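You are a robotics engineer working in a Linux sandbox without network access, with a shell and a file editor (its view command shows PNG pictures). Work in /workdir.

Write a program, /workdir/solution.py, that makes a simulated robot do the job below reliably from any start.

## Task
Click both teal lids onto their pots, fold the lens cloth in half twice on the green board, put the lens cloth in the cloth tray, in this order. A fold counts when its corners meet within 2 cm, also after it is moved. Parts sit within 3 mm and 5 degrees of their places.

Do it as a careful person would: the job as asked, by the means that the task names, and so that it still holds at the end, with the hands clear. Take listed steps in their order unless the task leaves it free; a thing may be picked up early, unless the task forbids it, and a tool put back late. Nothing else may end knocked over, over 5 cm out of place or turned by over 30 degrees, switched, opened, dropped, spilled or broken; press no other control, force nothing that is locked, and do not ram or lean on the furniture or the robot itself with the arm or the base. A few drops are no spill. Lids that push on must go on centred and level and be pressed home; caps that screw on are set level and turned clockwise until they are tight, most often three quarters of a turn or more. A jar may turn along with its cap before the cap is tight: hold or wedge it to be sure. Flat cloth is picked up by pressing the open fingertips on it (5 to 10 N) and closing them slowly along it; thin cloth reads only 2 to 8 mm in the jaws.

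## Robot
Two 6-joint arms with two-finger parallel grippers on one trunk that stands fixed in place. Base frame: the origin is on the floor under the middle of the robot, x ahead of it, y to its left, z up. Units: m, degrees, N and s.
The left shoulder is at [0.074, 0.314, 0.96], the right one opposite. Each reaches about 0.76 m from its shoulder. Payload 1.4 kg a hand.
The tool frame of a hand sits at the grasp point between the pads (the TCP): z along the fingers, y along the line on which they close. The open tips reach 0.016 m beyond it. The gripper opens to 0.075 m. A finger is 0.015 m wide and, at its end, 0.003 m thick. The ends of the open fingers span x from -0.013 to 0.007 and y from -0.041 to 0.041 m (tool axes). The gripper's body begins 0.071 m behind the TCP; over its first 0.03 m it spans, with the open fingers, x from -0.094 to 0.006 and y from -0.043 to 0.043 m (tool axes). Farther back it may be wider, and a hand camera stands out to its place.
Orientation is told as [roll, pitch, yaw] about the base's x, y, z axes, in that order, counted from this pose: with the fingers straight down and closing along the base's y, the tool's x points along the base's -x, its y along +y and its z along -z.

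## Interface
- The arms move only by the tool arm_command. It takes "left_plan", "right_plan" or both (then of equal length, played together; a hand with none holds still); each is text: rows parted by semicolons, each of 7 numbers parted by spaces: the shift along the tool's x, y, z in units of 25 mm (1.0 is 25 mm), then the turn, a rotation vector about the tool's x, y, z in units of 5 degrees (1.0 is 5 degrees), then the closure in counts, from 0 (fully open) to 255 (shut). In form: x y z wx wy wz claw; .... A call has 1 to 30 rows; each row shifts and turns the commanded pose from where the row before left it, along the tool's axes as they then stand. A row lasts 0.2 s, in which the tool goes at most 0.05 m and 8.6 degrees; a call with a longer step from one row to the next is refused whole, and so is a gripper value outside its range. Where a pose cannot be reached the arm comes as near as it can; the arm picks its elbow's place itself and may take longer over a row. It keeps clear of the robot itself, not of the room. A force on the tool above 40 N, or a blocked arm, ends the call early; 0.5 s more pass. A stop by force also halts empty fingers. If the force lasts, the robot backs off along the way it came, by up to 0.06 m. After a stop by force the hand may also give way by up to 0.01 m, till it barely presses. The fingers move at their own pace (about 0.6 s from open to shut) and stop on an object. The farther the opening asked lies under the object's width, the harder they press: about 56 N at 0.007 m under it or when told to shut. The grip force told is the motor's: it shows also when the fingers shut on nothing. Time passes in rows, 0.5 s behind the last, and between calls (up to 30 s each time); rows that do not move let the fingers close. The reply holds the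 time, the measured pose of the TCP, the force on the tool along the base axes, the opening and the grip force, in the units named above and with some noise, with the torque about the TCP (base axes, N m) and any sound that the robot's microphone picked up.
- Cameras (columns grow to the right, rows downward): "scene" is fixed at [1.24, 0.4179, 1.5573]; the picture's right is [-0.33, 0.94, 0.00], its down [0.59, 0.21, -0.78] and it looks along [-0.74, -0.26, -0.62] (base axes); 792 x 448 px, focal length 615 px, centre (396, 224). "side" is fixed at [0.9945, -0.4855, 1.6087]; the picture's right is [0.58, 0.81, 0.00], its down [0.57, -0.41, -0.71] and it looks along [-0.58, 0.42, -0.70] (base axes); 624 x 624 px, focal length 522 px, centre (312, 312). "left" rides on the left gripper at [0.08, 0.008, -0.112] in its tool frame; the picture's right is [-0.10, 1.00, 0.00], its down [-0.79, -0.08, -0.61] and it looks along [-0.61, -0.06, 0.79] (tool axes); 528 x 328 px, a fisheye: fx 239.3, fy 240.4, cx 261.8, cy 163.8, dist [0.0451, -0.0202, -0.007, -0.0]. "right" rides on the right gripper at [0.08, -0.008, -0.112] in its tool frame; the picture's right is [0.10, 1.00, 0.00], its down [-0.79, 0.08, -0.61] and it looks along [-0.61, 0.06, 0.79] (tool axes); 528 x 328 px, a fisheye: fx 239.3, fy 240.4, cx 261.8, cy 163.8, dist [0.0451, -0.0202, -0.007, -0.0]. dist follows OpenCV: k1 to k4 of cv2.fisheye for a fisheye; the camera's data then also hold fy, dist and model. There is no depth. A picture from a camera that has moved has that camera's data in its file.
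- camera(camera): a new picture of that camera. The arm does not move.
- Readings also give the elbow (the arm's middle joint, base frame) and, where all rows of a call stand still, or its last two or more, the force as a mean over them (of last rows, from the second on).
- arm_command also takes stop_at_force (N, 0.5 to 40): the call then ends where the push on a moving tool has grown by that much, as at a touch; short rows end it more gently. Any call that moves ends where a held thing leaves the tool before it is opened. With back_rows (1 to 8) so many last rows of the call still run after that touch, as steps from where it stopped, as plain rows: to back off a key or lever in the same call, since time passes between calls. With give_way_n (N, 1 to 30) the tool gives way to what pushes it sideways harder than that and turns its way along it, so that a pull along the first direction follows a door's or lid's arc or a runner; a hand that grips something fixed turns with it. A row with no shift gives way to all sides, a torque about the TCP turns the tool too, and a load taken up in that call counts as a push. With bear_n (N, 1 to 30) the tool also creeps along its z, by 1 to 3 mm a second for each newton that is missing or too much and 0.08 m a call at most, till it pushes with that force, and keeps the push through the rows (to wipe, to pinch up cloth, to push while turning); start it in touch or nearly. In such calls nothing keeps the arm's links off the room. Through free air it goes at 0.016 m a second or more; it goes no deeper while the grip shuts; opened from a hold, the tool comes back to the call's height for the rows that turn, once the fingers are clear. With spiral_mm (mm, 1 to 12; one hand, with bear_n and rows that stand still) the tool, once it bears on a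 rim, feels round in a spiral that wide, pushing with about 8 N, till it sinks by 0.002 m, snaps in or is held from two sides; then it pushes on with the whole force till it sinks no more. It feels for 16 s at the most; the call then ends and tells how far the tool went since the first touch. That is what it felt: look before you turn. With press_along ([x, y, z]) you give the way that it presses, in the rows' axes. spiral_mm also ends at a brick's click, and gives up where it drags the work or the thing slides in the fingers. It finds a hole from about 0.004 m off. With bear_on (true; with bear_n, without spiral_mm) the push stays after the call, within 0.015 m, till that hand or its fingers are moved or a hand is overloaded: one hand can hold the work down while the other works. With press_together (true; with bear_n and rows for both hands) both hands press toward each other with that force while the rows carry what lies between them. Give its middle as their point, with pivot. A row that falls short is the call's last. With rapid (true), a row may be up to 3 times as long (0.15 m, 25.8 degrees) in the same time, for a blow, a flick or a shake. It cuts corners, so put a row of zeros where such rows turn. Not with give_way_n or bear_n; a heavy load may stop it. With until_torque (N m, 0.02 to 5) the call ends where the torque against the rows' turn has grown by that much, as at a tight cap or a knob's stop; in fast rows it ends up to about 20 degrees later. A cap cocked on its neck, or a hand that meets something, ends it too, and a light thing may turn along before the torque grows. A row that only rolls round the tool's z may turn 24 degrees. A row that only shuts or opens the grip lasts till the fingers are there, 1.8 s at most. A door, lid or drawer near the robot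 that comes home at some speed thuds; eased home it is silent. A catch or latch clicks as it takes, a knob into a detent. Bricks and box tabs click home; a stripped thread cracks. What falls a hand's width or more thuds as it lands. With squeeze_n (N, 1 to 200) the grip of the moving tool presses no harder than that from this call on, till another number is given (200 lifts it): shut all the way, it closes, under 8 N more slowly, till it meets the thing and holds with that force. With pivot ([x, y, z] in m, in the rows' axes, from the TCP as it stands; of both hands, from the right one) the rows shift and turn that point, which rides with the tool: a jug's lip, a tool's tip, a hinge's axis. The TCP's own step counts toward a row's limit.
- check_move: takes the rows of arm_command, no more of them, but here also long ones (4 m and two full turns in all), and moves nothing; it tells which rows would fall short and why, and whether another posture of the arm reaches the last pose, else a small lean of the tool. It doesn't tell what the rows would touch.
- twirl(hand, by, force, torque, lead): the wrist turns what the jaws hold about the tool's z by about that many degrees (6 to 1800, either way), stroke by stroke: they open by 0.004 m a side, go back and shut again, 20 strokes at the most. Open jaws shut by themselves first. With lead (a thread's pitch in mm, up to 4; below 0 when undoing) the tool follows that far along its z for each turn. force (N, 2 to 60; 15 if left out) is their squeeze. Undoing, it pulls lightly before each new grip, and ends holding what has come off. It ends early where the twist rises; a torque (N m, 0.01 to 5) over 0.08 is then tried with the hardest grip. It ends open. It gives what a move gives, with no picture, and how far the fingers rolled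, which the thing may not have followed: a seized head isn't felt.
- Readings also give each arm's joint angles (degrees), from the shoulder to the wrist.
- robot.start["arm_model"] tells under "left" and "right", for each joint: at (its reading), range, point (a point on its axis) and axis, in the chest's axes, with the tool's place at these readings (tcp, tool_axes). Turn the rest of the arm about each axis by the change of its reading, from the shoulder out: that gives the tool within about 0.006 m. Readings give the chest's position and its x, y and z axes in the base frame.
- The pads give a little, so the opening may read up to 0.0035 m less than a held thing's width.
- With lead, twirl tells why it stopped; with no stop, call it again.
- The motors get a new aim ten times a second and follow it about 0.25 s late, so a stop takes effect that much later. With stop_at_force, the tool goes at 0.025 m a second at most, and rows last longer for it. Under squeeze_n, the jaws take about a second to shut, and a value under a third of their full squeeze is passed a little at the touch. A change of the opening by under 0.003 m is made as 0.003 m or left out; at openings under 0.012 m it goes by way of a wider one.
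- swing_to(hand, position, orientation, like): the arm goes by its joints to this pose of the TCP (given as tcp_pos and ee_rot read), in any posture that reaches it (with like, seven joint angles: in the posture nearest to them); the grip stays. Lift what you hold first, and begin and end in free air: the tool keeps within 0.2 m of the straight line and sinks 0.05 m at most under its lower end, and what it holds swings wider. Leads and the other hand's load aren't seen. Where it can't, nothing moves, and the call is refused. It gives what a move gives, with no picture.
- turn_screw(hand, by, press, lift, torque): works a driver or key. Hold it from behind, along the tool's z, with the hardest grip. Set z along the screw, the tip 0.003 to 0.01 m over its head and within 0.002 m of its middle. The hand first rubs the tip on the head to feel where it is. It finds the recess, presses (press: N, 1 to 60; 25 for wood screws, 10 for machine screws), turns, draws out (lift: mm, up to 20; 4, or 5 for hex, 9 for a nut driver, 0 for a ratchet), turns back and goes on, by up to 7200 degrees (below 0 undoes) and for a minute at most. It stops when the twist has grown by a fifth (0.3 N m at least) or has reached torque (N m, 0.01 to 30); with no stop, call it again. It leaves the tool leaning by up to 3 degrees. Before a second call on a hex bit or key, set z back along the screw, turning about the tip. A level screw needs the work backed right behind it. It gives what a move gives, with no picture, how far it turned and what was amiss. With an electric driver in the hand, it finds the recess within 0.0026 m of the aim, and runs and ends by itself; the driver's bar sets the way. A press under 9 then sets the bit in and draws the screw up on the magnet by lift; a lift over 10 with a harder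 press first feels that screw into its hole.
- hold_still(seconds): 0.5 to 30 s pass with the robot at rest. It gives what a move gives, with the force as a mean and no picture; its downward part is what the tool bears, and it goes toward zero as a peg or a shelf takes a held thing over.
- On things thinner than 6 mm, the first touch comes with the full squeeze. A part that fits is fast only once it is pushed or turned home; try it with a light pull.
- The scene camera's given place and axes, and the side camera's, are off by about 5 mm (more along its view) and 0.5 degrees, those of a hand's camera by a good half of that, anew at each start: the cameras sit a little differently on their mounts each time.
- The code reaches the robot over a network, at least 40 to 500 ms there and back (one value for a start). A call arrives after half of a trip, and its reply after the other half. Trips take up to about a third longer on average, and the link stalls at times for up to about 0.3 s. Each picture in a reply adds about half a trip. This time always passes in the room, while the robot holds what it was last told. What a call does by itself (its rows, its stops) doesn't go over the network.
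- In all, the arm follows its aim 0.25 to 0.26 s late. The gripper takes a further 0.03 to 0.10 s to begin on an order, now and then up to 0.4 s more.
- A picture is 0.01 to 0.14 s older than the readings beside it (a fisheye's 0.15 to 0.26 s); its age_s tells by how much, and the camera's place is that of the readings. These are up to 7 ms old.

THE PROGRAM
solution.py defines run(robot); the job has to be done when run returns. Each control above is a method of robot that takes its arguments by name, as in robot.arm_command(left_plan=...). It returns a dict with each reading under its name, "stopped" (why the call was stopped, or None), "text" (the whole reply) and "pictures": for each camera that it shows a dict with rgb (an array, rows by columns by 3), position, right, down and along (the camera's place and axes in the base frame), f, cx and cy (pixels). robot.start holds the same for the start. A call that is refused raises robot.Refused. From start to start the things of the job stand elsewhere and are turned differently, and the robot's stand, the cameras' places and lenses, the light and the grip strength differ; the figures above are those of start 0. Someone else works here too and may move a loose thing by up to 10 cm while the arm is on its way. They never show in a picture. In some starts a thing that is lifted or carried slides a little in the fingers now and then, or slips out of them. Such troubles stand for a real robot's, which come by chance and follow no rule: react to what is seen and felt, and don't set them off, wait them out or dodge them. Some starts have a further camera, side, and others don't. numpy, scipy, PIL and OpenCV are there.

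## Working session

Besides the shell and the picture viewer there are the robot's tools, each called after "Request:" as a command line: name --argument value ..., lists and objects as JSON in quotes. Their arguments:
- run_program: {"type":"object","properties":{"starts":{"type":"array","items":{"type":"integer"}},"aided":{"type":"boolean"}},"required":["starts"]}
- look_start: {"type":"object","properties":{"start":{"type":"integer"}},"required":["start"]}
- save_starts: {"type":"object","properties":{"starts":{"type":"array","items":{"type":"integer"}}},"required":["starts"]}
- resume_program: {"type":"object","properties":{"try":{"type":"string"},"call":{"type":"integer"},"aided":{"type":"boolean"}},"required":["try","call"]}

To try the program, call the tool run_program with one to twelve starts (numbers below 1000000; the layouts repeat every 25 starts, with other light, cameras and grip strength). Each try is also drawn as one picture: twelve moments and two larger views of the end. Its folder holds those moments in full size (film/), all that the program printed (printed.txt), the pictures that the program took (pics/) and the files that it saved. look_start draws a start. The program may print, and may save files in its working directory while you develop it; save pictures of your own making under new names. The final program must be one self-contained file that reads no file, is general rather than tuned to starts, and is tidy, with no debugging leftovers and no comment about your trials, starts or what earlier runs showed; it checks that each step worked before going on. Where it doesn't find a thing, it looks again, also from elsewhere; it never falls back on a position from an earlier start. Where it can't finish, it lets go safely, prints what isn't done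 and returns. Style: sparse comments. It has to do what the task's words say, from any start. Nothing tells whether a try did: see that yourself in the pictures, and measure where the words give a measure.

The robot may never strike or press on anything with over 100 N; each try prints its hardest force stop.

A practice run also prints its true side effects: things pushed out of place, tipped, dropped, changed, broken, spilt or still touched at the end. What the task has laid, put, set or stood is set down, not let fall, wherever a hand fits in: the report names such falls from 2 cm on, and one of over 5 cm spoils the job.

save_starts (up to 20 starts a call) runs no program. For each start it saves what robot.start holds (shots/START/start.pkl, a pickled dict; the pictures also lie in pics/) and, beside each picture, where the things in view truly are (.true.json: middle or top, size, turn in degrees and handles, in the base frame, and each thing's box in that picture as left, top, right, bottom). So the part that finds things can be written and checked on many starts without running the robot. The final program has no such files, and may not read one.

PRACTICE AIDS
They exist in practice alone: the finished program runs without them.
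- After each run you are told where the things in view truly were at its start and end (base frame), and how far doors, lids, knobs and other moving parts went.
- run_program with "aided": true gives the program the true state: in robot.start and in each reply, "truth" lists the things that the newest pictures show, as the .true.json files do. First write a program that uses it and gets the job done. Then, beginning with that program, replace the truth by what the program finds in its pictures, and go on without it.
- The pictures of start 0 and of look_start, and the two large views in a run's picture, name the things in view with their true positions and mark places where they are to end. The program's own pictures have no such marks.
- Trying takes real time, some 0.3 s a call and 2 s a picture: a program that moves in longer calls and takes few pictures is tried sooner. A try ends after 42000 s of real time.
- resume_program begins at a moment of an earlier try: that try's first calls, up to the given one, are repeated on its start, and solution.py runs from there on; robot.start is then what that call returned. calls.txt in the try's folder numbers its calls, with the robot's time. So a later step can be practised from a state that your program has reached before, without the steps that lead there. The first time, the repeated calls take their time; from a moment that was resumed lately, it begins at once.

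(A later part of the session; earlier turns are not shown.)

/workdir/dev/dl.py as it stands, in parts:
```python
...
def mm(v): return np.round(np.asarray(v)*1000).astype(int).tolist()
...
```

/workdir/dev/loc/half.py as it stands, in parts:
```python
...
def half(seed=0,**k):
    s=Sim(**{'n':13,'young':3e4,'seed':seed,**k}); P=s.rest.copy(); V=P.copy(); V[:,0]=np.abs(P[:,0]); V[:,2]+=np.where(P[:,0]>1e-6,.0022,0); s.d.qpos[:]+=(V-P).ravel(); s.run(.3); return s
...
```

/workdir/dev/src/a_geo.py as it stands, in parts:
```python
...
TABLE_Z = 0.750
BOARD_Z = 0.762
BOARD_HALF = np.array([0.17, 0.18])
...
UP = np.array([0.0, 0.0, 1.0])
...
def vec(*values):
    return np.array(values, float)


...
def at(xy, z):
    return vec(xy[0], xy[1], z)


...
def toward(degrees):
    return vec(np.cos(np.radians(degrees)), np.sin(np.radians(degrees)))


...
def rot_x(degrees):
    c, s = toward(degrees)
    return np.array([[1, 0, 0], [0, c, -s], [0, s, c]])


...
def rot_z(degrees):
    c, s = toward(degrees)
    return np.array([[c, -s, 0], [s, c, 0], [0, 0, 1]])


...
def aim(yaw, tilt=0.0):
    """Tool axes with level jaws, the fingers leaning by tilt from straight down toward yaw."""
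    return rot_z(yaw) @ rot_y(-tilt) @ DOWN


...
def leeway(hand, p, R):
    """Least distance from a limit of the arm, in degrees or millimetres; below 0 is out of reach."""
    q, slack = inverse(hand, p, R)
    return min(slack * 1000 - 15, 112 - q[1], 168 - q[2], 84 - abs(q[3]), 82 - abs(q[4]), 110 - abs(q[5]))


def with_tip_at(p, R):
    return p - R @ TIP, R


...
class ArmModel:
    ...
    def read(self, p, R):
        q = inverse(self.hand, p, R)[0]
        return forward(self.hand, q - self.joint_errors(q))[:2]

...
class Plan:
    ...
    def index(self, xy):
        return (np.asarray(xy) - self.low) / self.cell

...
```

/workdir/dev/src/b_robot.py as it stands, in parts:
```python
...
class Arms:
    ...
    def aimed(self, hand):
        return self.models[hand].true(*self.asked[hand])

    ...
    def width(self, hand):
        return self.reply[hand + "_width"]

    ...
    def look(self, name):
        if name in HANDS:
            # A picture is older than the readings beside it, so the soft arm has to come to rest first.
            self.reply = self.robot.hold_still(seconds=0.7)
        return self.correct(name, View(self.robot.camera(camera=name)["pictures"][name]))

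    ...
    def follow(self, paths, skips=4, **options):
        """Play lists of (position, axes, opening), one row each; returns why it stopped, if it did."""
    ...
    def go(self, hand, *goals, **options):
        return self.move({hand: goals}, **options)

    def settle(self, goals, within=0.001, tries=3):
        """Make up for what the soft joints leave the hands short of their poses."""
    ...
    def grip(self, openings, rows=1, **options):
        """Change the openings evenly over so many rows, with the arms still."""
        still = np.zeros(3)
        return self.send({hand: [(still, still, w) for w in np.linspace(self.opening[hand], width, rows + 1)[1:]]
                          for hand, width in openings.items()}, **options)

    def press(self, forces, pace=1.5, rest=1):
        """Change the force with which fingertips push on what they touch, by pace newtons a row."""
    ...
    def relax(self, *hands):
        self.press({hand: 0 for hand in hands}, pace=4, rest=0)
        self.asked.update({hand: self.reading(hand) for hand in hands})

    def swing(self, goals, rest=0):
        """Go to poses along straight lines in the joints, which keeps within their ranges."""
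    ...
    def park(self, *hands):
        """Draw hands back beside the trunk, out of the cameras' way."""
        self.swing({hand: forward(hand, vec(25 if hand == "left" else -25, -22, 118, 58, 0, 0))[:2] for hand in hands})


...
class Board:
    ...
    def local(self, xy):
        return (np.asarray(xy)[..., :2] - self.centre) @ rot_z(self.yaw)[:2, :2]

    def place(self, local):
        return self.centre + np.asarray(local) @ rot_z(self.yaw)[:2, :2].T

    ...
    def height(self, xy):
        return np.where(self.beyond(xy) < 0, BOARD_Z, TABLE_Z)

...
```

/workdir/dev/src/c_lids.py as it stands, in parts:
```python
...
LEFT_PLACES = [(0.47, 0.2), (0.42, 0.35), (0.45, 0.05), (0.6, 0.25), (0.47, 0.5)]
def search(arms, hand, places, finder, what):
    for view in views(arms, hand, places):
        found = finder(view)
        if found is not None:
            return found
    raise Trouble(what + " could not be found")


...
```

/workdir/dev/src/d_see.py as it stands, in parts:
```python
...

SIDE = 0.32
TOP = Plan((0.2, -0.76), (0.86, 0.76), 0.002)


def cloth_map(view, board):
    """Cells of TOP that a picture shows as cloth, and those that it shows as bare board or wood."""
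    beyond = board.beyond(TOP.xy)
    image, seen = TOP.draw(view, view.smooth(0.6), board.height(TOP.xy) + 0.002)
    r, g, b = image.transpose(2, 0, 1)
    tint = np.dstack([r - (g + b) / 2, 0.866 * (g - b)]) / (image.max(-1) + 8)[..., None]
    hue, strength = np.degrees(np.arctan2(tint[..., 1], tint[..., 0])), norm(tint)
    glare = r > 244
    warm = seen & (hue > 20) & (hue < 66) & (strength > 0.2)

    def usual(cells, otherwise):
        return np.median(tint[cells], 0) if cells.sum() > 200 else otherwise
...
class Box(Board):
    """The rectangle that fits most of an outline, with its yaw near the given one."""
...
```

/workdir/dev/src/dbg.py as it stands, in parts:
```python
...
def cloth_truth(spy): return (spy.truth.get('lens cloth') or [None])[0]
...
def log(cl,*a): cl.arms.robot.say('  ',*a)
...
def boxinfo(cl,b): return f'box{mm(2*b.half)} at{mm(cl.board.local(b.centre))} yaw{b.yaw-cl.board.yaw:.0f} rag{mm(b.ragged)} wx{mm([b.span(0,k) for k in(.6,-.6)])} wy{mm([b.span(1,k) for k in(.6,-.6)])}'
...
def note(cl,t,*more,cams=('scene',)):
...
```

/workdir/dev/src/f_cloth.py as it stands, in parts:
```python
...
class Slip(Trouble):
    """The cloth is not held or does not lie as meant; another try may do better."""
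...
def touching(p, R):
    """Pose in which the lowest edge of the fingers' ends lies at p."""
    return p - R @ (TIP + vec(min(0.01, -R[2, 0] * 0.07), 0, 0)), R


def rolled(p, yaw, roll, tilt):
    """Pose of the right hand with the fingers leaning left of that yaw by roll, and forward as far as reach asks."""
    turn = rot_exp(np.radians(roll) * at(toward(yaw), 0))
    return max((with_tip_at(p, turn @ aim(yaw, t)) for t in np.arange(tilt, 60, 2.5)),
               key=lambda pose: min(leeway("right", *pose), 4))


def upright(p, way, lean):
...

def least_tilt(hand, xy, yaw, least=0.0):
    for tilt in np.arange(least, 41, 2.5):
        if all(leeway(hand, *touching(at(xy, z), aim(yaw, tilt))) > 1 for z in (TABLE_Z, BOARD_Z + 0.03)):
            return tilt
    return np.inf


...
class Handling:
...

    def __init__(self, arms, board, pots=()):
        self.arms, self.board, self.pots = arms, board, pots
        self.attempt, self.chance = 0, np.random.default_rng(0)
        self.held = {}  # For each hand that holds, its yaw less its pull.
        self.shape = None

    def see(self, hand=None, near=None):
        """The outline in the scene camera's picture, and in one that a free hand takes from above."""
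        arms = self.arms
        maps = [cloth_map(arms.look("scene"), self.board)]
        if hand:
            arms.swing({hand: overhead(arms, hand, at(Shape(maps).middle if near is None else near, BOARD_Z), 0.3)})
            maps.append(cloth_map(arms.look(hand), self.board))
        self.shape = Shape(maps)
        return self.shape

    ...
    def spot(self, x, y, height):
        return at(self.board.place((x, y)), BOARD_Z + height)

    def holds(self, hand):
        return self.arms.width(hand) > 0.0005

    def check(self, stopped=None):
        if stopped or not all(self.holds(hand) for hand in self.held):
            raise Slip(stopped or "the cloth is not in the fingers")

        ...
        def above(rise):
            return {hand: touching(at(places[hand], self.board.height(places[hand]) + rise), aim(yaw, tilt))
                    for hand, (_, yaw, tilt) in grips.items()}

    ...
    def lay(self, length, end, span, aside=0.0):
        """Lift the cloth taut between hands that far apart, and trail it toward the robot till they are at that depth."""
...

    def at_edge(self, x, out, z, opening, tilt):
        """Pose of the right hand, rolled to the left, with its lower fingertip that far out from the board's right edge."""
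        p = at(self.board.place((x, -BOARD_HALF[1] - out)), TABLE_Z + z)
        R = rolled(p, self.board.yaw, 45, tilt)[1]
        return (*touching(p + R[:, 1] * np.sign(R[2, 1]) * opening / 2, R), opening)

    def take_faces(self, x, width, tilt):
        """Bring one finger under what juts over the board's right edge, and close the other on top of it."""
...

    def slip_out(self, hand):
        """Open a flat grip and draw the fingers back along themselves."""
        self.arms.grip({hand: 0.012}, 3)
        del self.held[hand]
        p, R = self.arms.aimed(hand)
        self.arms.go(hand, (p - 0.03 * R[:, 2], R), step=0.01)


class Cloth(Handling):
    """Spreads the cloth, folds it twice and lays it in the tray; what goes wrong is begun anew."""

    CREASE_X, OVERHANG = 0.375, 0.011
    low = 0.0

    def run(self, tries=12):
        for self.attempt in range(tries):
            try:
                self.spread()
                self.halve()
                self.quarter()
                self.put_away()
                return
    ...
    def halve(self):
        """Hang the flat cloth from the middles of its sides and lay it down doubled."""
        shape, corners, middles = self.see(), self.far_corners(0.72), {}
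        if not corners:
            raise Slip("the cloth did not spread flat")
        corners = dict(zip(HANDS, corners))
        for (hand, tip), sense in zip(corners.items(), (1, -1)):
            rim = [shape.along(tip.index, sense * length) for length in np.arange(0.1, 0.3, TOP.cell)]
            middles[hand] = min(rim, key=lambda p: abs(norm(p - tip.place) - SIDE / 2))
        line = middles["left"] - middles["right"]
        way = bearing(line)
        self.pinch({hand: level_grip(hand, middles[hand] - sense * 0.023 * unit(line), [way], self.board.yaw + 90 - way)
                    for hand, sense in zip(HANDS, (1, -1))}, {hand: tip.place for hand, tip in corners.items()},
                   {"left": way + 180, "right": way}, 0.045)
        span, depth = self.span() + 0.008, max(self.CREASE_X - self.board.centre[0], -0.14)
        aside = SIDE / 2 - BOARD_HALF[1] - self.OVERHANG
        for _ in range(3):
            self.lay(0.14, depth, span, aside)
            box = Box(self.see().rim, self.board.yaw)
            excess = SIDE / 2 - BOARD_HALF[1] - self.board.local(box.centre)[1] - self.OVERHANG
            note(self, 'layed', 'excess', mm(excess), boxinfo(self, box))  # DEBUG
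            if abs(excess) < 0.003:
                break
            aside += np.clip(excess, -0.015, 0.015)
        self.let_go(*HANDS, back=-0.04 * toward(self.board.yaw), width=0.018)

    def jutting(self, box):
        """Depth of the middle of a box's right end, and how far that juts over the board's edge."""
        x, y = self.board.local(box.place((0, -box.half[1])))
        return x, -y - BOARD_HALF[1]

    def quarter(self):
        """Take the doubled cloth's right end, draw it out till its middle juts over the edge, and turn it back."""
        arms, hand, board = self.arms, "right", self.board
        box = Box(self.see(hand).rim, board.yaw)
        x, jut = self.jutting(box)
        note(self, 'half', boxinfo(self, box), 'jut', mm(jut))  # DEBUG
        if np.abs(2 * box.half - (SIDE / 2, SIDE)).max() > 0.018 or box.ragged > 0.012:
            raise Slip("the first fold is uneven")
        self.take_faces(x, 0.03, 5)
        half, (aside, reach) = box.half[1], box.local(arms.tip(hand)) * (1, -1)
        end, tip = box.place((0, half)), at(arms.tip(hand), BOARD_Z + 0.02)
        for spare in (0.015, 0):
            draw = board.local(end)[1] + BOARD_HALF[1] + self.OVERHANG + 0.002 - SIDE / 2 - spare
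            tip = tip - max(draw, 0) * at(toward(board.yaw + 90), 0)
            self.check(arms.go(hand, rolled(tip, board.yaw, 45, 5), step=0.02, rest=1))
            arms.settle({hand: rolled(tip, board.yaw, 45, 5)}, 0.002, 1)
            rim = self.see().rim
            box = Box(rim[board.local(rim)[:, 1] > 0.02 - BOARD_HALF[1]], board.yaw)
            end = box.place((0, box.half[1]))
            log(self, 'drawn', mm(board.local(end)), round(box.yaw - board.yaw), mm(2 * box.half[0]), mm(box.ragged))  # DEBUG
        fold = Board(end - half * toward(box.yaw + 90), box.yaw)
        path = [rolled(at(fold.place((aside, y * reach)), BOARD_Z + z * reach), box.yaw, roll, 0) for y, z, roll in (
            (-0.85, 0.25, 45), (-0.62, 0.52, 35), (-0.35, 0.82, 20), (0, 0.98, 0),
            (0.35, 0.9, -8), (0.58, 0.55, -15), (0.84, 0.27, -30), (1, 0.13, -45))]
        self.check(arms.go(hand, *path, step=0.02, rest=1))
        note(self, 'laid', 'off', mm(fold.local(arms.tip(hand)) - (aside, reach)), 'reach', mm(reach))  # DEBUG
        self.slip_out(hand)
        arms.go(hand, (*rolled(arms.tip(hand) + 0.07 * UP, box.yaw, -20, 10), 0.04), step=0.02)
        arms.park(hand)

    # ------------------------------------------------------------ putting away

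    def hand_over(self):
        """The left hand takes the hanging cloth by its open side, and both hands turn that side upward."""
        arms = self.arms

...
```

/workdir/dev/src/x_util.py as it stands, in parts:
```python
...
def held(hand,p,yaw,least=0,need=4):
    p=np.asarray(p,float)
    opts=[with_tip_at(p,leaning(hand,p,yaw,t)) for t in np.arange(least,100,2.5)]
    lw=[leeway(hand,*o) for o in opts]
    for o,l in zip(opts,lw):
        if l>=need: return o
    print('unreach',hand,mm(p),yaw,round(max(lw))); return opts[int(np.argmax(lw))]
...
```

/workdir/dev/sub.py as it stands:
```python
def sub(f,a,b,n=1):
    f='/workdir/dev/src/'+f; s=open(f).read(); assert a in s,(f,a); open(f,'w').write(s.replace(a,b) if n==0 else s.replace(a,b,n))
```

```bash
cd /workdir/dev; python3 - <<'E'
from sub import sub
import re
s=open('src/f_cloth.py').read()
a=s.index('def rolled'); b=s.index('def least_tilt')
s=s[:a]+'''def rolled(p, yaw, roll, tilt):
    """Pose of the left hand with the fingers leaning right of that yaw by roll, or by more if reach asks."""
    poses = [with_tip_at(p, rot_z(yaw) @ rot_x(-lean) @ aim(0, tilt)) for lean in np.arange(roll, 61, 2.5)]
    return max(poses, key=lambda pose: min(leeway("left", *pose), 3))


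'''+s[b:]
s=s.replace('''    def see(self, hand=None, near=None):
        """The outline in the scene camera's picture, and in one that a free hand takes from above."""
        arms = self.arms
        maps = [cloth_map(arms.look("scene"), self.board)]''','''    def see(self, hand=None, near=None, level=None):
        """The outline in the scene camera's picture, and in one that a free hand takes from above."""
        arms = self.arms
        maps = [cloth_map(arms.look("scene"), self.board, level)]''').replace('''            maps.append(cloth_map(arms.look(hand), self.board))''','''            maps.append(cloth_map(arms.look(hand), self.board, level))''')
a=s.index('    def at_edge'); b=s.index('    def slip_out')
s=s[:a]+'''    def take_faces(self, x, width):
        """Bring one finger under what juts over the board's left edge, and close the other on top of it."""
        arms, hand = self.arms, "left"

        def pose(out, z, opening=width):
            p = at(self.board.place((x, BOARD_HALF[1] + out)), TABLE_Z + z)
            R = rolled(p, self.board.yaw, self.ROLL, self.TILT)[1]
            return (*touching(p - R[:, 1] * opening / 2, R), opening)

        self.check(arms.swing({hand: pose(0.028, 0.11)}) or arms.go(hand, pose(0.028, 0.02), rest=1))
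        arms.settle({hand: pose(0.028, 0.015)}, 0.001, 2)
        arms.go(hand, pose(0.028, 0.003), step=0.006)
        arms.press({hand: -2 * UP})
        z = (arms.pose(hand)[0] - pose(0.028, 0)[0])[2] + 0.001
        arms.relax(hand)
        arms.go(hand, pose(0.028, z), pose(0.001, z), step=0.008, rest=1)
        arms.settle({hand: pose(0, z)}, 0.001, 2)
        off = mm(arms.pose(hand)[0] - pose(0, z)[0]); arms.look(hand); arms.look('scene')  # DEBUG
        arms.go(hand, pose(0, z + 0.013), pose(-0.004, z + 0.016, 0.6 * width), pose(-0.006, z + 0.017, 0.012),
                pose(-0.006, z + 0.017, 0), step=0.005, rest=3)
        arms.grip({hand: 0.0}, squeeze_n=200)
        log(self, 'faces z', mm(z), off, 'w', arms.width(hand)); arms.look(hand)  # DEBUG
        if not self.holds(hand):
            raise Slip("the fingers did not get under the cloth")
        self.held[hand] = 0.0

'''+s[b:]
s=s.replace('''    def __init__(self, arms, board, pots=()):
        self.arms, self.board, self.pots''','''    ROLL, TILT = 40, 25

    def __init__(self, arms, board, pots=()):
        self.arms, self.board, self.pots''')
s=s.replace('''        aside = SIDE / 2 - BOARD_HALF[1] - self.OVERHANG
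        for _ in range(3):
            self.lay(0.14, depth, span, aside)
            box = Box(self.see().rim, self.board.yaw)
            excess = SIDE / 2 - BOARD_HALF[1] - self.board.local(box.centre)[1] - self.OVERHANG
''','''        aside = BOARD_HALF[1] + self.OVERHANG - SIDE / 2
        for _ in range(3):
            self.lay(0.14, depth, span, aside)
            box = Box(self.see(level=PILE_Z).rim, self.board.yaw)
            excess = self.board.local(box.centre)[1] + SIDE / 2 - BOARD_HALF[1] - self.OVERHANG
''').replace("aside += np.clip(excess, -0.015, 0.015)","aside -= np.clip(excess, -0.015, 0.015)")
a=s.index('    def jutting')
s=s[:a]+'''    def jutting(self, box):
        """Depth of the middle of a box's left end, and how far that juts over the board's edge."""
        x, y = self.board.local(box.place((0, box.half[1])))
        return x, y - BOARD_HALF[1]

    def quarter(self):
        """Take the doubled cloth's left end, draw it out till its middle juts over the edge, and turn it back."""
        arms, hand, board = self.arms, "left", self.board
        box = Box(self.see(hand, level=PILE_Z).rim, board.yaw)
        x, jut = self.jutting(box)
        note(self, 'half', boxinfo(self, box), 'jut', mm(jut))  # DEBUG
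        if np.abs(2 * box.half - (SIDE / 2, SIDE)).max() > 0.018 or box.ragged > 0.012:
            raise Slip("the first fold is uneven")
        self.take_faces(x, 0.03)
        half, (aside, reach) = box.half[1], box.local(arms.tip(hand))
        outward, start = at(toward(board.yaw + 90), 0), arms.tip(hand)
        tip = at(start + 0.07 * outward, BOARD_Z + 0.085)
        self.check(arms.go(hand, rolled(at(start + 0.01 * outward, BOARD_Z + 0.06), board.yaw, self.ROLL, self.TILT), step=0.02))
        for part in (0.8, 1, 1):
            self.check(arms.go(hand, rolled(tip, board.yaw, self.ROLL, self.TILT), step=0.02, rest=1))
            arms.settle({hand: rolled(tip, board.yaw, self.ROLL, self.TILT)}, 0.002, 1)
            rim = self.see(level=PILE_Z).rim
            box = Box(rim[board.local(rim)[:, 1] < BOARD_HALF[1] - 0.06], board.yaw)
            end = box.place((0, -box.half[1]))
            draw = BOARD_HALF[1] + self.OVERHANG + 0.002 - SIDE / 2 - board.local(end)[1]
            note(self, 'drawn', mm(board.local(end)), round(box.yaw - board.yaw), mm(2 * box.half[0]), mm(box.ragged), 'tip', mm(board.local(arms.tip(hand))))  # DEBUG
            if draw < 0.003:
                break
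            tip = tip + part * draw * outward
        self.flip(Board(end + half * toward(box.yaw + 90), box.yaw), aside, reach)

    def flip(self, fold, aside, reach):
        arms, hand = self.arms, "left"
        path = [rolled(at(fold.place((aside, -y * reach)), BOARD_Z + z * reach), fold.yaw, roll, self.TILT) for y, z, roll in (
            (-0.55, 0.7, 35), (-0.35, 0.85, 25), (0, 0.98, 15),
            (0.35, 0.9, 5), (0.58, 0.55, 0), (0.84, 0.27, -5), (1, 0.13, -10))]
        self.check(arms.go(hand, *path, step=0.02, rest=1))
        arms.settle({hand: path[-1]}, 0.002, 2)
        note(self, 'laid', 'off', mm(fold.local(arms.tip(hand)) - (aside, -reach)), 'reach', mm(reach), 'roll', round(np.degrees(np.arcsin(-path[-1][1][1, 2]))))  # DEBUG
        p, R = arms.aimed(hand)
        arms.follow({hand: [(p - at(toward(fold.yaw + 90), 0) * w / 2, R, w) for w in (0.01, 0.02, 0.03)]})
        del self.held[hand]
        arms.go(hand, (arms.aimed(hand)[0] - 0.04 * R[:, 2], R), rolled(arms.tip(hand) + 0.09 * UP, fold.yaw, 10, self.TILT), step=0.015)
        box = Box(self.see(hand, level=PILE_Z).rim, self.board.yaw); note(self, 'quarter', boxinfo(self, box), 'jut', mm(self.jutting(box)[1]))  # DEBUG
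        arms.park(hand)

    # ------------------------------------------------------------ putting away

    def take_packet(self):
        box = Box(self.see("left", level=PILE_Z).rim, self.board.yaw)
        x, jut = self.jutting(box)
        note(self, 'quarter', boxinfo(self, box), 'jut', mm(jut))  # DEBUG
        if np.abs(2 * box.half - SIDE / 2).max() > 0.018 or box.ragged > 0.01:
            raise Slip("the second fold is uneven")
        self.take_faces(x, 0.045)

    def drag_in(self, tray):
        """Draw the cloth flat past the pots and over the rim; hung up, it would curl and fan out."""
        arms, hand, board = self.arms, "left", self.board
        x = board.local(arms.tip(hand))[0]
        lane = min(x, min(board.local(pot)[0] for pot in self.pots) - 0.11)
        legs = [[(self.spot((x + lane) / 2, 0.19, 0.03), board.yaw + 15), (self.spot(lane, 0.23, 0.03), board.yaw + 10), (self.spot(lane, 0.3, 0.035), board.yaw)],
                [(at(tray.place((0, -0.12)), tray.floor + 0.05), tray.yaw), (at(tray.place((0, -0.04)), tray.floor + 0.045), tray.yaw)],
                [(at(tray.place((0, 0.04)), tray.floor + 0.035), tray.yaw), (at(tray.place((0, 0.075)), tray.floor + 0.025), tray.yaw)]]
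        for leg, roll in zip(legs, (40, 40, 30)):
            self.check(arms.go(hand, *(rolled(p, yaw, roll, self.TILT) for p, yaw in leg), step=0.02, rest=1))
            arms.settle({hand: rolled(*leg[-1], roll, self.TILT)}, 0.003, 2)
            note(self, 'hang')  # DEBUG
        note(self, 'laid', mm(tray.local(arms.tip(hand))), cams=[hand])  # DEBUG
        arms.grip({hand: 0.014}, 3)
        del self.held[hand]
        p, R = arms.aimed(hand)
        arms.go(hand, (p - 0.03 * R[:, 2], R), (p - 0.04 * R[:, 2] + 0.06 * UP, R), step=0.012)

    def put_away(self):
        arms = self.arms
        tray = search(arms, "left", LEFT_PLACES[::-1], find_tray, "the cloth tray")
        self.take_packet()
        self.drag_in(tray)
        self.report(tray)  # DEBUG

    def report(self, tray):  # DEBUG
        arms = self.arms; box = Box(self.see("left", tray.centre).rim, tray.yaw)  # DEBUG
        note(self, 'tray', boxinfo(self, box), 'in tray', mm(tray.local(box.centre)), 'truly', mm(tray.local(cloth_truth(arms.robot)['centre'])))  # DEBUG
        arms.park("left")  # DEBUG
'''
s=s.replace("    low = 0.0\n","")
open('src/f_cloth.py','w').write(s)
sub('d_see.py','def cloth_map(view, board):','def cloth_map(view, board, level=None):')
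sub('d_see.py','board.height(TOP.xy) + 0.002)','level or board.height(TOP.xy) + 0.002)')
sub('d_see.py','SIDE = 0.32\n','SIDE, PILE_Z = 0.318, BOARD_Z + 0.003\n')
E
python3 - <<'E'
import os; os.environ['MODS']='a_geo b_robot c_lids d_see f_cloth'
exec(open('/workdir/dev/dl.py').read())
R=rolled(vec(.45,.15,.76),0,40,25)[1]; print(R.round(2))
E
python3 st.py '(triangle|flat|trail|first|pinch|SLIP|hung)' 130 | grep -E '^130_(2|7|23) ' | sed -e 's/^130_//' -e 's/ t[0-9]* */ /' -e 's/ [lr]:w[0-9.]*//g' -e 's/runs\[[^]]*\]//g' | cut -c1-190 | head -36
```

```text
[[-0.91  0.    0.42]
 [-0.27  0.77 -0.58]
 [-0.32 -0.64 -0.69]]
2 [6] first tip[-207, -329] a81  c3:9 [[18, -296], [-4, -400], [-24, -406], [-205, -320]] open 0.29 top 50
2 [17] pinch r yaw -96 tilt 0.0 shift [-1, 3] off [0, 0, 5] w 0.0014
2 [24] trail tip[-78, 31] a87  c1:3 dist366 [[-92, -66], [-75, 32], [-36, -95], [-64, -349]] open 0.38 top 36
2 [34] pinch l yaw -24 tilt 2.5 shift [0, 1] off [0, 1, 3] w 0.0018
2 [36] hung span 370 360 [ 0. -0. -0.] [[117, 15], [153, 128], [183, -68], [157, -267]] open 0.27 top 251
2 [41] triangle tip[45, -47] a91  c2:2 dist248 [[-136, 3], [-143, 134], [43, -48], [-163, -278]] open 0.56 top 41
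2 [52] pinch r yaw 51 tilt 27.5 shift [-3, 3] off [-2, 2, 6] w 0.0018
2 [54] hung span 252 235 [ 0. -2. -0.] [[167, 125], [188, 119], [174, -114], [148, -153]] open 0.15 top 333
2 [56] flat area 0.63 across 274 tip[36, 121] a90  c0:2 tip[85, -149] a99  c3:5 [[35, 120], [-136, 120], [-158, -114], [88, -145]] open 0.62 top 35
2 [58] hung span 265 237 [-0. -2. -0.] [[144, 117], [189, 122], [172, -112], [146, -152]] open 0.13 top 313
2 [60] flat area 0.55 across 212 tip[32, 72] a127  c0:16 tip[92, -131] a101  c3:5 [[17, 75], [-134, 124], [-151, -114], [95, -128]] open 0.54 top 32
2 [64] flat area 0.56 across 214 tip[33, 72] a125  c0:16 tip[89, -135] a100  c3:5 [[17, 75], [-217, 110], [-155, -119], [92, -131]] open 0.61 top 29
2 [65] SLIP the cloth did not spread flat [[17, 75], [-217, 110], [-155, -119], [92, -131]] open 0.61 top 29
2 [74] first tip[-178, 23] a124  c1:95 [[17, 75], [-217, 110], [-155, -119], [92, -131]] open 0.61 top 29
2 [86] pinch r yaw -41 tilt 0.0 shift [0, 0] off [-1, 0, 8] w 0.0
2 [97] pinch r yaw -41 tilt 0.0 shift [0, 0] off [-1, 2, 7] w 0.0018
2 [104] trail tip[-27, -90] a88  c3:3 dist246 [[-27, -122], [-142, -346], [-80, -212], [-27, -87]] open 0.28 top 44
2 [106] SLIP no corner came out [[-27, -122], [-142, -346], [-80, -212], [-27, -87]] open 0.28 top 43
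2 [117] first tip[-143, -344] a94  c1:1 [[-27, -122], [-143, -345], [-81, -213], [-28, -88]] open 0.28 top 42
2 [127] pinch r yaw -18 tilt 0.0 shift [4, -5] off [0, 3, 5] w 0.0024
2 [134] trail tip[-57, -34] a89  c3:4 dist303 [[-55, -164], [-64, -356], [-28, -199], [-59, -36]] open 0.33 top 57
2 [142] trail tip[-43, -61] a83  c3:5 dist274 [[-31, -138], [-77, -347], [-6, -170], [-42, -66]] open 0.3 top 48
2 [150] trail tip[3, -110] a84  c3:1 dist239 [[-99, -133], [-99, -333], [-47, -219], [2, -110]] open 0.3 top 44
2 [152] SLIP no corner came out [[-99, -133], [-99, -334], [-47, -219], [2, -110]] open 0.3 top 44
7 [6] first tip[-154, -212] a86  c3:1 [[37, -213], [21, -320], [-27, -383], [-153, -212]] open 0.31 top 50
7 [16] pinch r yaw -115 tilt 0.0 shift [1, 0] off [-2, 1, 4] w 0.002
7 [23] trail tip[-31, 115] a99  c1:2 dist382 [[-68, -53], [-31, 117], [-27, -13], [-68, -278]] open 0.48 top 40
7 [36] pinch l yaw -63 tilt 32.5 shift [1, -1] off [-2, -1, 4] w 0.0006
7 [38] hung span 370 369 [-1.  1.  0.] [[109, -160], [-34, -12], [107, -204], [154, -209]] open 0.32 top 251
7 [43] triangle tip[110, -160] a167  c2:38 dist427 [[79, -266], [-31, -11], [96, -196], [-157, -224]] open 0.46 top 37
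7 [54] pinch r yaw -52 tilt 37.5 shift [0, 0] off [-2, 1, 4] w 0.0017
7 [56] hung span 418 421 [-1.  1.  0.] [[193, -262], [163, -137], [189, -254], [117, -223]] open 0.13 top 329
7 [58] flat area 0.26 across 0 tip[140, -254] a62  c0:21 tip[140, -254] a62  c0:21 [[142, -233], [19, -147], [-128, -239], [24, -217]] open 0.27 top 35
7 [60] hung span 422 422 [0. 1. 1.] [[235, -211], [165, -146], [188, -254], [119, -227]] open 0.12 top 324
7 [62] flat area 0.27 across 52 tip[121, -157] a102  c0:45 tip[131, -208] a101  c0:28 [[153, -190], [20, -137], [-133, -248], [31, -204]] open 0.29 top 30
7 [66] flat area 0.28 across 52 tip[121, -157] a103  c0:45 tip[132, -208] a100  c0:30 [[154, -188], [20, -137], [-133, -253], [31, -204]] open 0.3 top 32
```

```bash
cd /workdir/dev; python3 st.py '(triangle|flat|trail|first|pinch|SLIP|hung)' 130 | grep -E '^130_(0|10|15|17|23) ' | sed -e 's/^130_//' -e 's/ t[0-9]* */ /' -e 's/ [lr]:w[0-9.]*//g' -e 's/runs\[[^]]*\]//g' -e 's/ \[\[.*\]\]//' -e 's/ shift.*\] w/ w/' -e 's/\. *[-0-9]*\. *[-0-9]*\.\]//' -e 's/, /,/g' | cut -c1-130 | awk '$1!=p{printf "\n"; p=$1} {$1=""; printf "%s;", $0}' | cut -c1-1500; W=.56 python3 v.py top 8 220 130_2:41,56,60,104,134 130_7:23,96,173 130_10:60-95 130_23:55-86 130_0:50-70
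```

```text
 [6] first tip[-130,-228] a89 c3:7 open 0.3 top 46; [16] pinch r yaw -105 tilt 0.0 w 0.0018; [23] trail tip[-28,49] a91 c1:1 dist382 open 0.47 top 40; [34] pinch l yaw -57 tilt 7.5 w 0.0016; [36] hung span 370 360 [ 2 open 0.23 top 253; [41] triangle tip[52,-65] a89 c2:2 dist270 open 0.47 top 25; [52] pinch r yaw 126 tilt 0.0 w 0.0; [65] pinch r yaw 126 tilt 0.0 w 0.0018; [67] hung span 265 253 [ 2 open 0.13 top 327; [69] flat area 0.88 across 302 tip[88,163] a95 c0:5 tip[100,-139] a85 c3:4 open 0.8 top 24; [71] hung span 281 258 [-0 open 0.14 top 320; [73] flat area 0.89 across 313 tip[98,161] a95 c0:2 tip[108,-152] a86 c3:3 open 0.83 top 23; [77] flat area 0.93 across 313 tip[95,162] a94 c0:4 tip[108,-151] a86 c3:4 open 0.85 top 20; [89] pinch l yaw -90 tilt 0.0 w 0.002; [89] pinch r yaw 90 tilt 0.0 w 0.002; [91] hung span 274 270 [1 open 0.13 top 184; [95] hung span 274 269 [2 open 0.13 top 182;
 [6] first tip[-90,-253] a74 c3:5 open 0.24 top 52; [16] pinch r yaw 125 tilt 0.0 w 0.0018; [23] trail tip[-155,-64] a92 c1:8 dist283 open 0.28 top 45; [31] trail tip[-101,-32] a89 c1:5 dist314 open 0.35 top 46; [39] trail tip[-91,-12] a90 c1:4 dist333 open 0.39 top 45; [50] pinch l yaw -29 tilt 0.0 w 0.0021; [52] hung span 355 338 [-1 open 0.22 top 274; [57] triangle tip[12,-136] a84 c0:4 dist288 open 0.43 top 27; [69] pinch r yaw 117 tilt 0.0 w 0.0; [79] pinch r yaw 117 tilt 0.0 w 0.0018; [81] hung span 285 274 [-0 open 0.16 top 338; [83] flat area 0.32 across 325 tip[-169,163] a71 c1:23 tip[24,-98] a91 c3:11 open 0.3 top 42; [85] hung span 285 276 [-0 open 0.15 top 332; [87] flat area 0.35 across 324 tip[-160,147] a50 c1:7 tip[44,-105] a99 c3:25 open 0.32 top 39; [91] flat area 0.39 across 334 tip[-171,152] a66 c1:17 tip[43,-105] a108 c3:26 open 0.41 top 38; [92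] SLIP the cloth did not spread flat open 0.41 top 38; [101] first tip[-165,-146] a119 c0:22 open 0.41 top 38; [111] pinch r yaw 16 tilt 0.0 w 0.0021; [118] trail tip[-70,-27] a80 c2:4 dist309 open 0.31 top 47; [126] trail tip[-55,-7] a40 c2:4 dist328 open 0.33 top 41; [134] trail tip[-84,-30] a55 c2:10 dist304 open 0.25 top 43; [142] trail tip[-72,-26] a47 c2:6 dist309 open 0.3 top 41; [144] SLIP no corner came out open 0.3 top 41;
 [6] first tip[-204,-223] a91 c3:3 open 0.31 top 43; [16] pinch r yaw -99 tilt 0.0 w 0.0017; [23] trail tip[-87,99] a88 c1:4 dist376 open 0.44 top 43; [34] pinch l yaw -40 tilt 22.5 w 0.0018; [36] hung span 370 360 [-1 open 0.24 top 255; [41] triangle tip[58,-15] a88 c2:3 dist273 open 0.49 top 21; [51] pinch r yaw 41 tilt 22.5 w 0.002; [53] hung span 277 256 [0 open 0.11 top 333; [55] flat area 0.85 across 337 tip[104,139] a98 c0:2 tip[69,-196] a59 c3:26 open 0.83 top 21; [57] hung span 285 257 [-1 open 0.1 top 322; [59] flat area 0.86 across 319 tip[100,152] a96 c0:3 tip[79,-167] a97 c3:3 open 0.84 top 20; [63] flat area 0.92 across 320 tip[98,152] a97 c0:4 tip[77,-168] a95 c3:4 open 0.9 top 22; [76] pinch l yaw -94 tilt 20.0 w 0.0018; [76] pinch r yaw 86 tilt 0.0 w 0.002; [78] hung span 250 246 [3 open 0.14 top 183; [82] hung span 250 246 [0 open 0.15 top 181;
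 [6] first tip[-68,-218] a80 c3:5 open 0.3 top 44; [16] pinch r yaw -125 tilt 0.0 w 0.0018; [23] trail tip[-48,144] a94 c1:6 dist392 open 0.48 top 49; [31] trail tip[-27,132] a90 c1:3 dist380 open 0.53 top 47; [39] trail tip[-7,98] a82 c1:34 dist351 open 0.36 top 39; [47] trail tip[-188,123] a87 c1:6 dist377 open 0.46 top 44; [49] SLIP no corner came out open 0.46 top 45; [60] first tip[-112,-272] a75 c3:9 open 0.47 top 44; [70] pinch r yaw 76 tilt 0.0 w 0.002; [77] trail tip[45,107] a61 c1:24 dist365 open 0.37 top 42; [85] trail tip[-76,45] a60 c1:9 dist288 open 0.27 top 45; [93] trail tip[-87,52] a115 c1:18 dist298 open 0.41 top 39; [101] trail tip[-94,76] a111 c1:36 dist324 open 0.28 top 58; [103] SLIP no corner came out open 0.28 top 58;
 [6] first tip[-97,-208] a93 c3:8 open 0.28 top 47; [16] pinch r yaw -126 tilt 0.0 w 0.0; [27] pinch r yaw -126 tilt 0.0 w 0.0; [38] pinch r yaw -126 tilt 0.0 w 0.0021; [45] trail tip[-116,88] a88 c1:3 dist363 open 0.45 top 41; [56] pinch l yaw -32 tilt 0.0 w 0.0021; [58] hung span 370 354 [ 0 open 0.26 top 257; [63] triangle tip[66,-17] a76 c2:3 dist291 open 0.52 top 25; [73] pinch r yaw 50 tilt 0.0 w 0.0021; [75] hung span 285 268 [-0 open 0.1 top 343; [77] flat area 0.92 across 308 tip[117,100] a93 c0:1 tip[35,-197] a130 c3:19 open 0.8 top 19; [79] hung span 285 270 [-1 open 0.1 top 339; [81] flat area 0.91 across 314 tip[121,96] a91 c0:2 tip[21,-202] a121 c3:41 open 0.8 top 19; [85] flat area 0.92 across 313 tip[120,96] a93 c0:2 tip[21,-201] a125 c3:41 open 0.81 top 16; [86] SLIP the cloth did not spread flat open 0.81 top 16; [95] first tip[-208,-152] a106 c2:56 open 0.81 top 16; [106] pinch r yaw -18 tilt 0.0 w 0.0021; [113] trail tip[-122,126] a81 c0:7 dist398 open 0.38 top 50; [123] pinch l yaw -33 tilt 0.0 w 0.0017; [125] hung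 span 370 365 [ 2 open 0.18 top 261; [130] triangle tip[41,-2] a87 c1:2 dist260 open 0.45 top 23; [140] pinch r yaw 47 tilt 0.0 w 0.0015; [142] hung span 267 252 [-1 open 0.12 top 316; [144] flat area 0.95 across 331 tip[113,137] a93 c1:2 tip[86,-193] a108 c2:19 open 0.85 top 20; [148] flat area 0.97 across 332 tip[113,137] a94 c1:1 tip[83,-193] a117 c2:21 open 0.86 top 17; [149] SLIP the cloth did not spread flat open 0.86 top 17;
```

View /workdir/dev/s1.png

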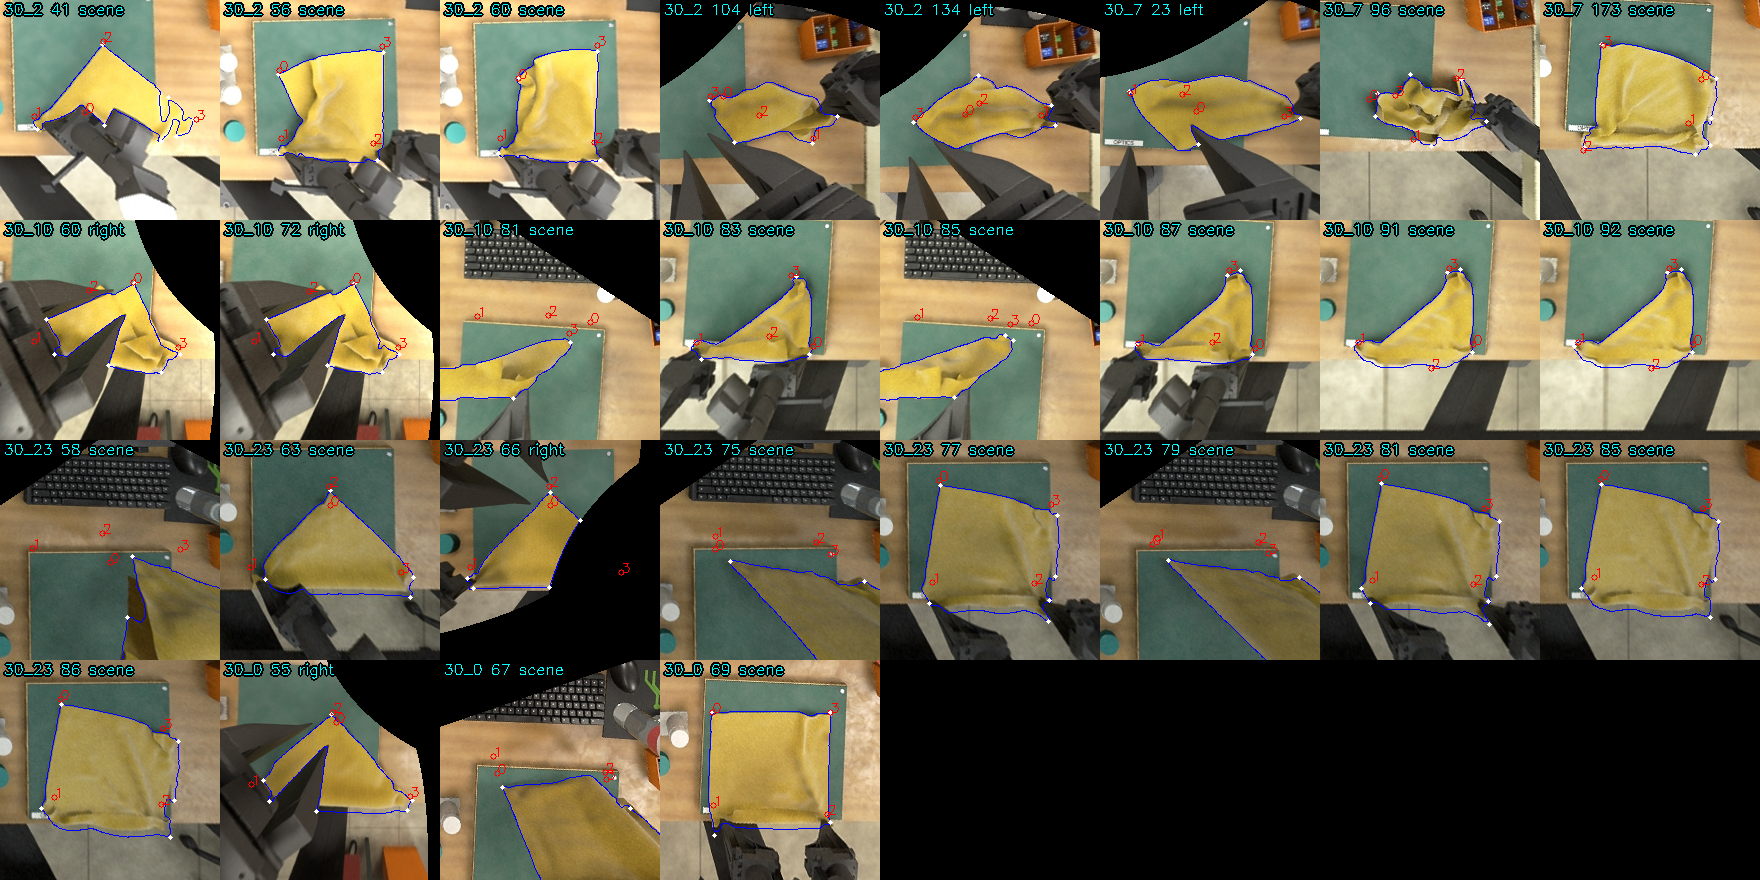

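```bash
cd /workdir/dev; ./x 'ld=Lids(arms,board); ld.run(); cl.pots=ld.pressed; arms.robot.say("lids",arms.robot.lids()); LIMIT=arms.robot.t+130; guarded(cl.run)'; python3 -c "import ast;ast.parse(open('/workdir/solution.py').read())"; grep -n "self.pressed" src/c_lids.py | head
```

```text
built
162:        self.set_on, self.pressed = 0, []
168:            if len(covered) < len(self.pressed):
169:                self.pressed = [xy for xy in self.pressed if any(norm(xy - p) < 0.03 for p in covered)]
170:            if len(covered) > len(self.pressed):
171:                self.press_again(max(covered, key=lambda xy: sum(norm(xy - p) for p in self.pressed)))
314:                self.pressed += [target[:2]] * ("snap" in arms.heard)
352:        self.pressed.append(pot)
```

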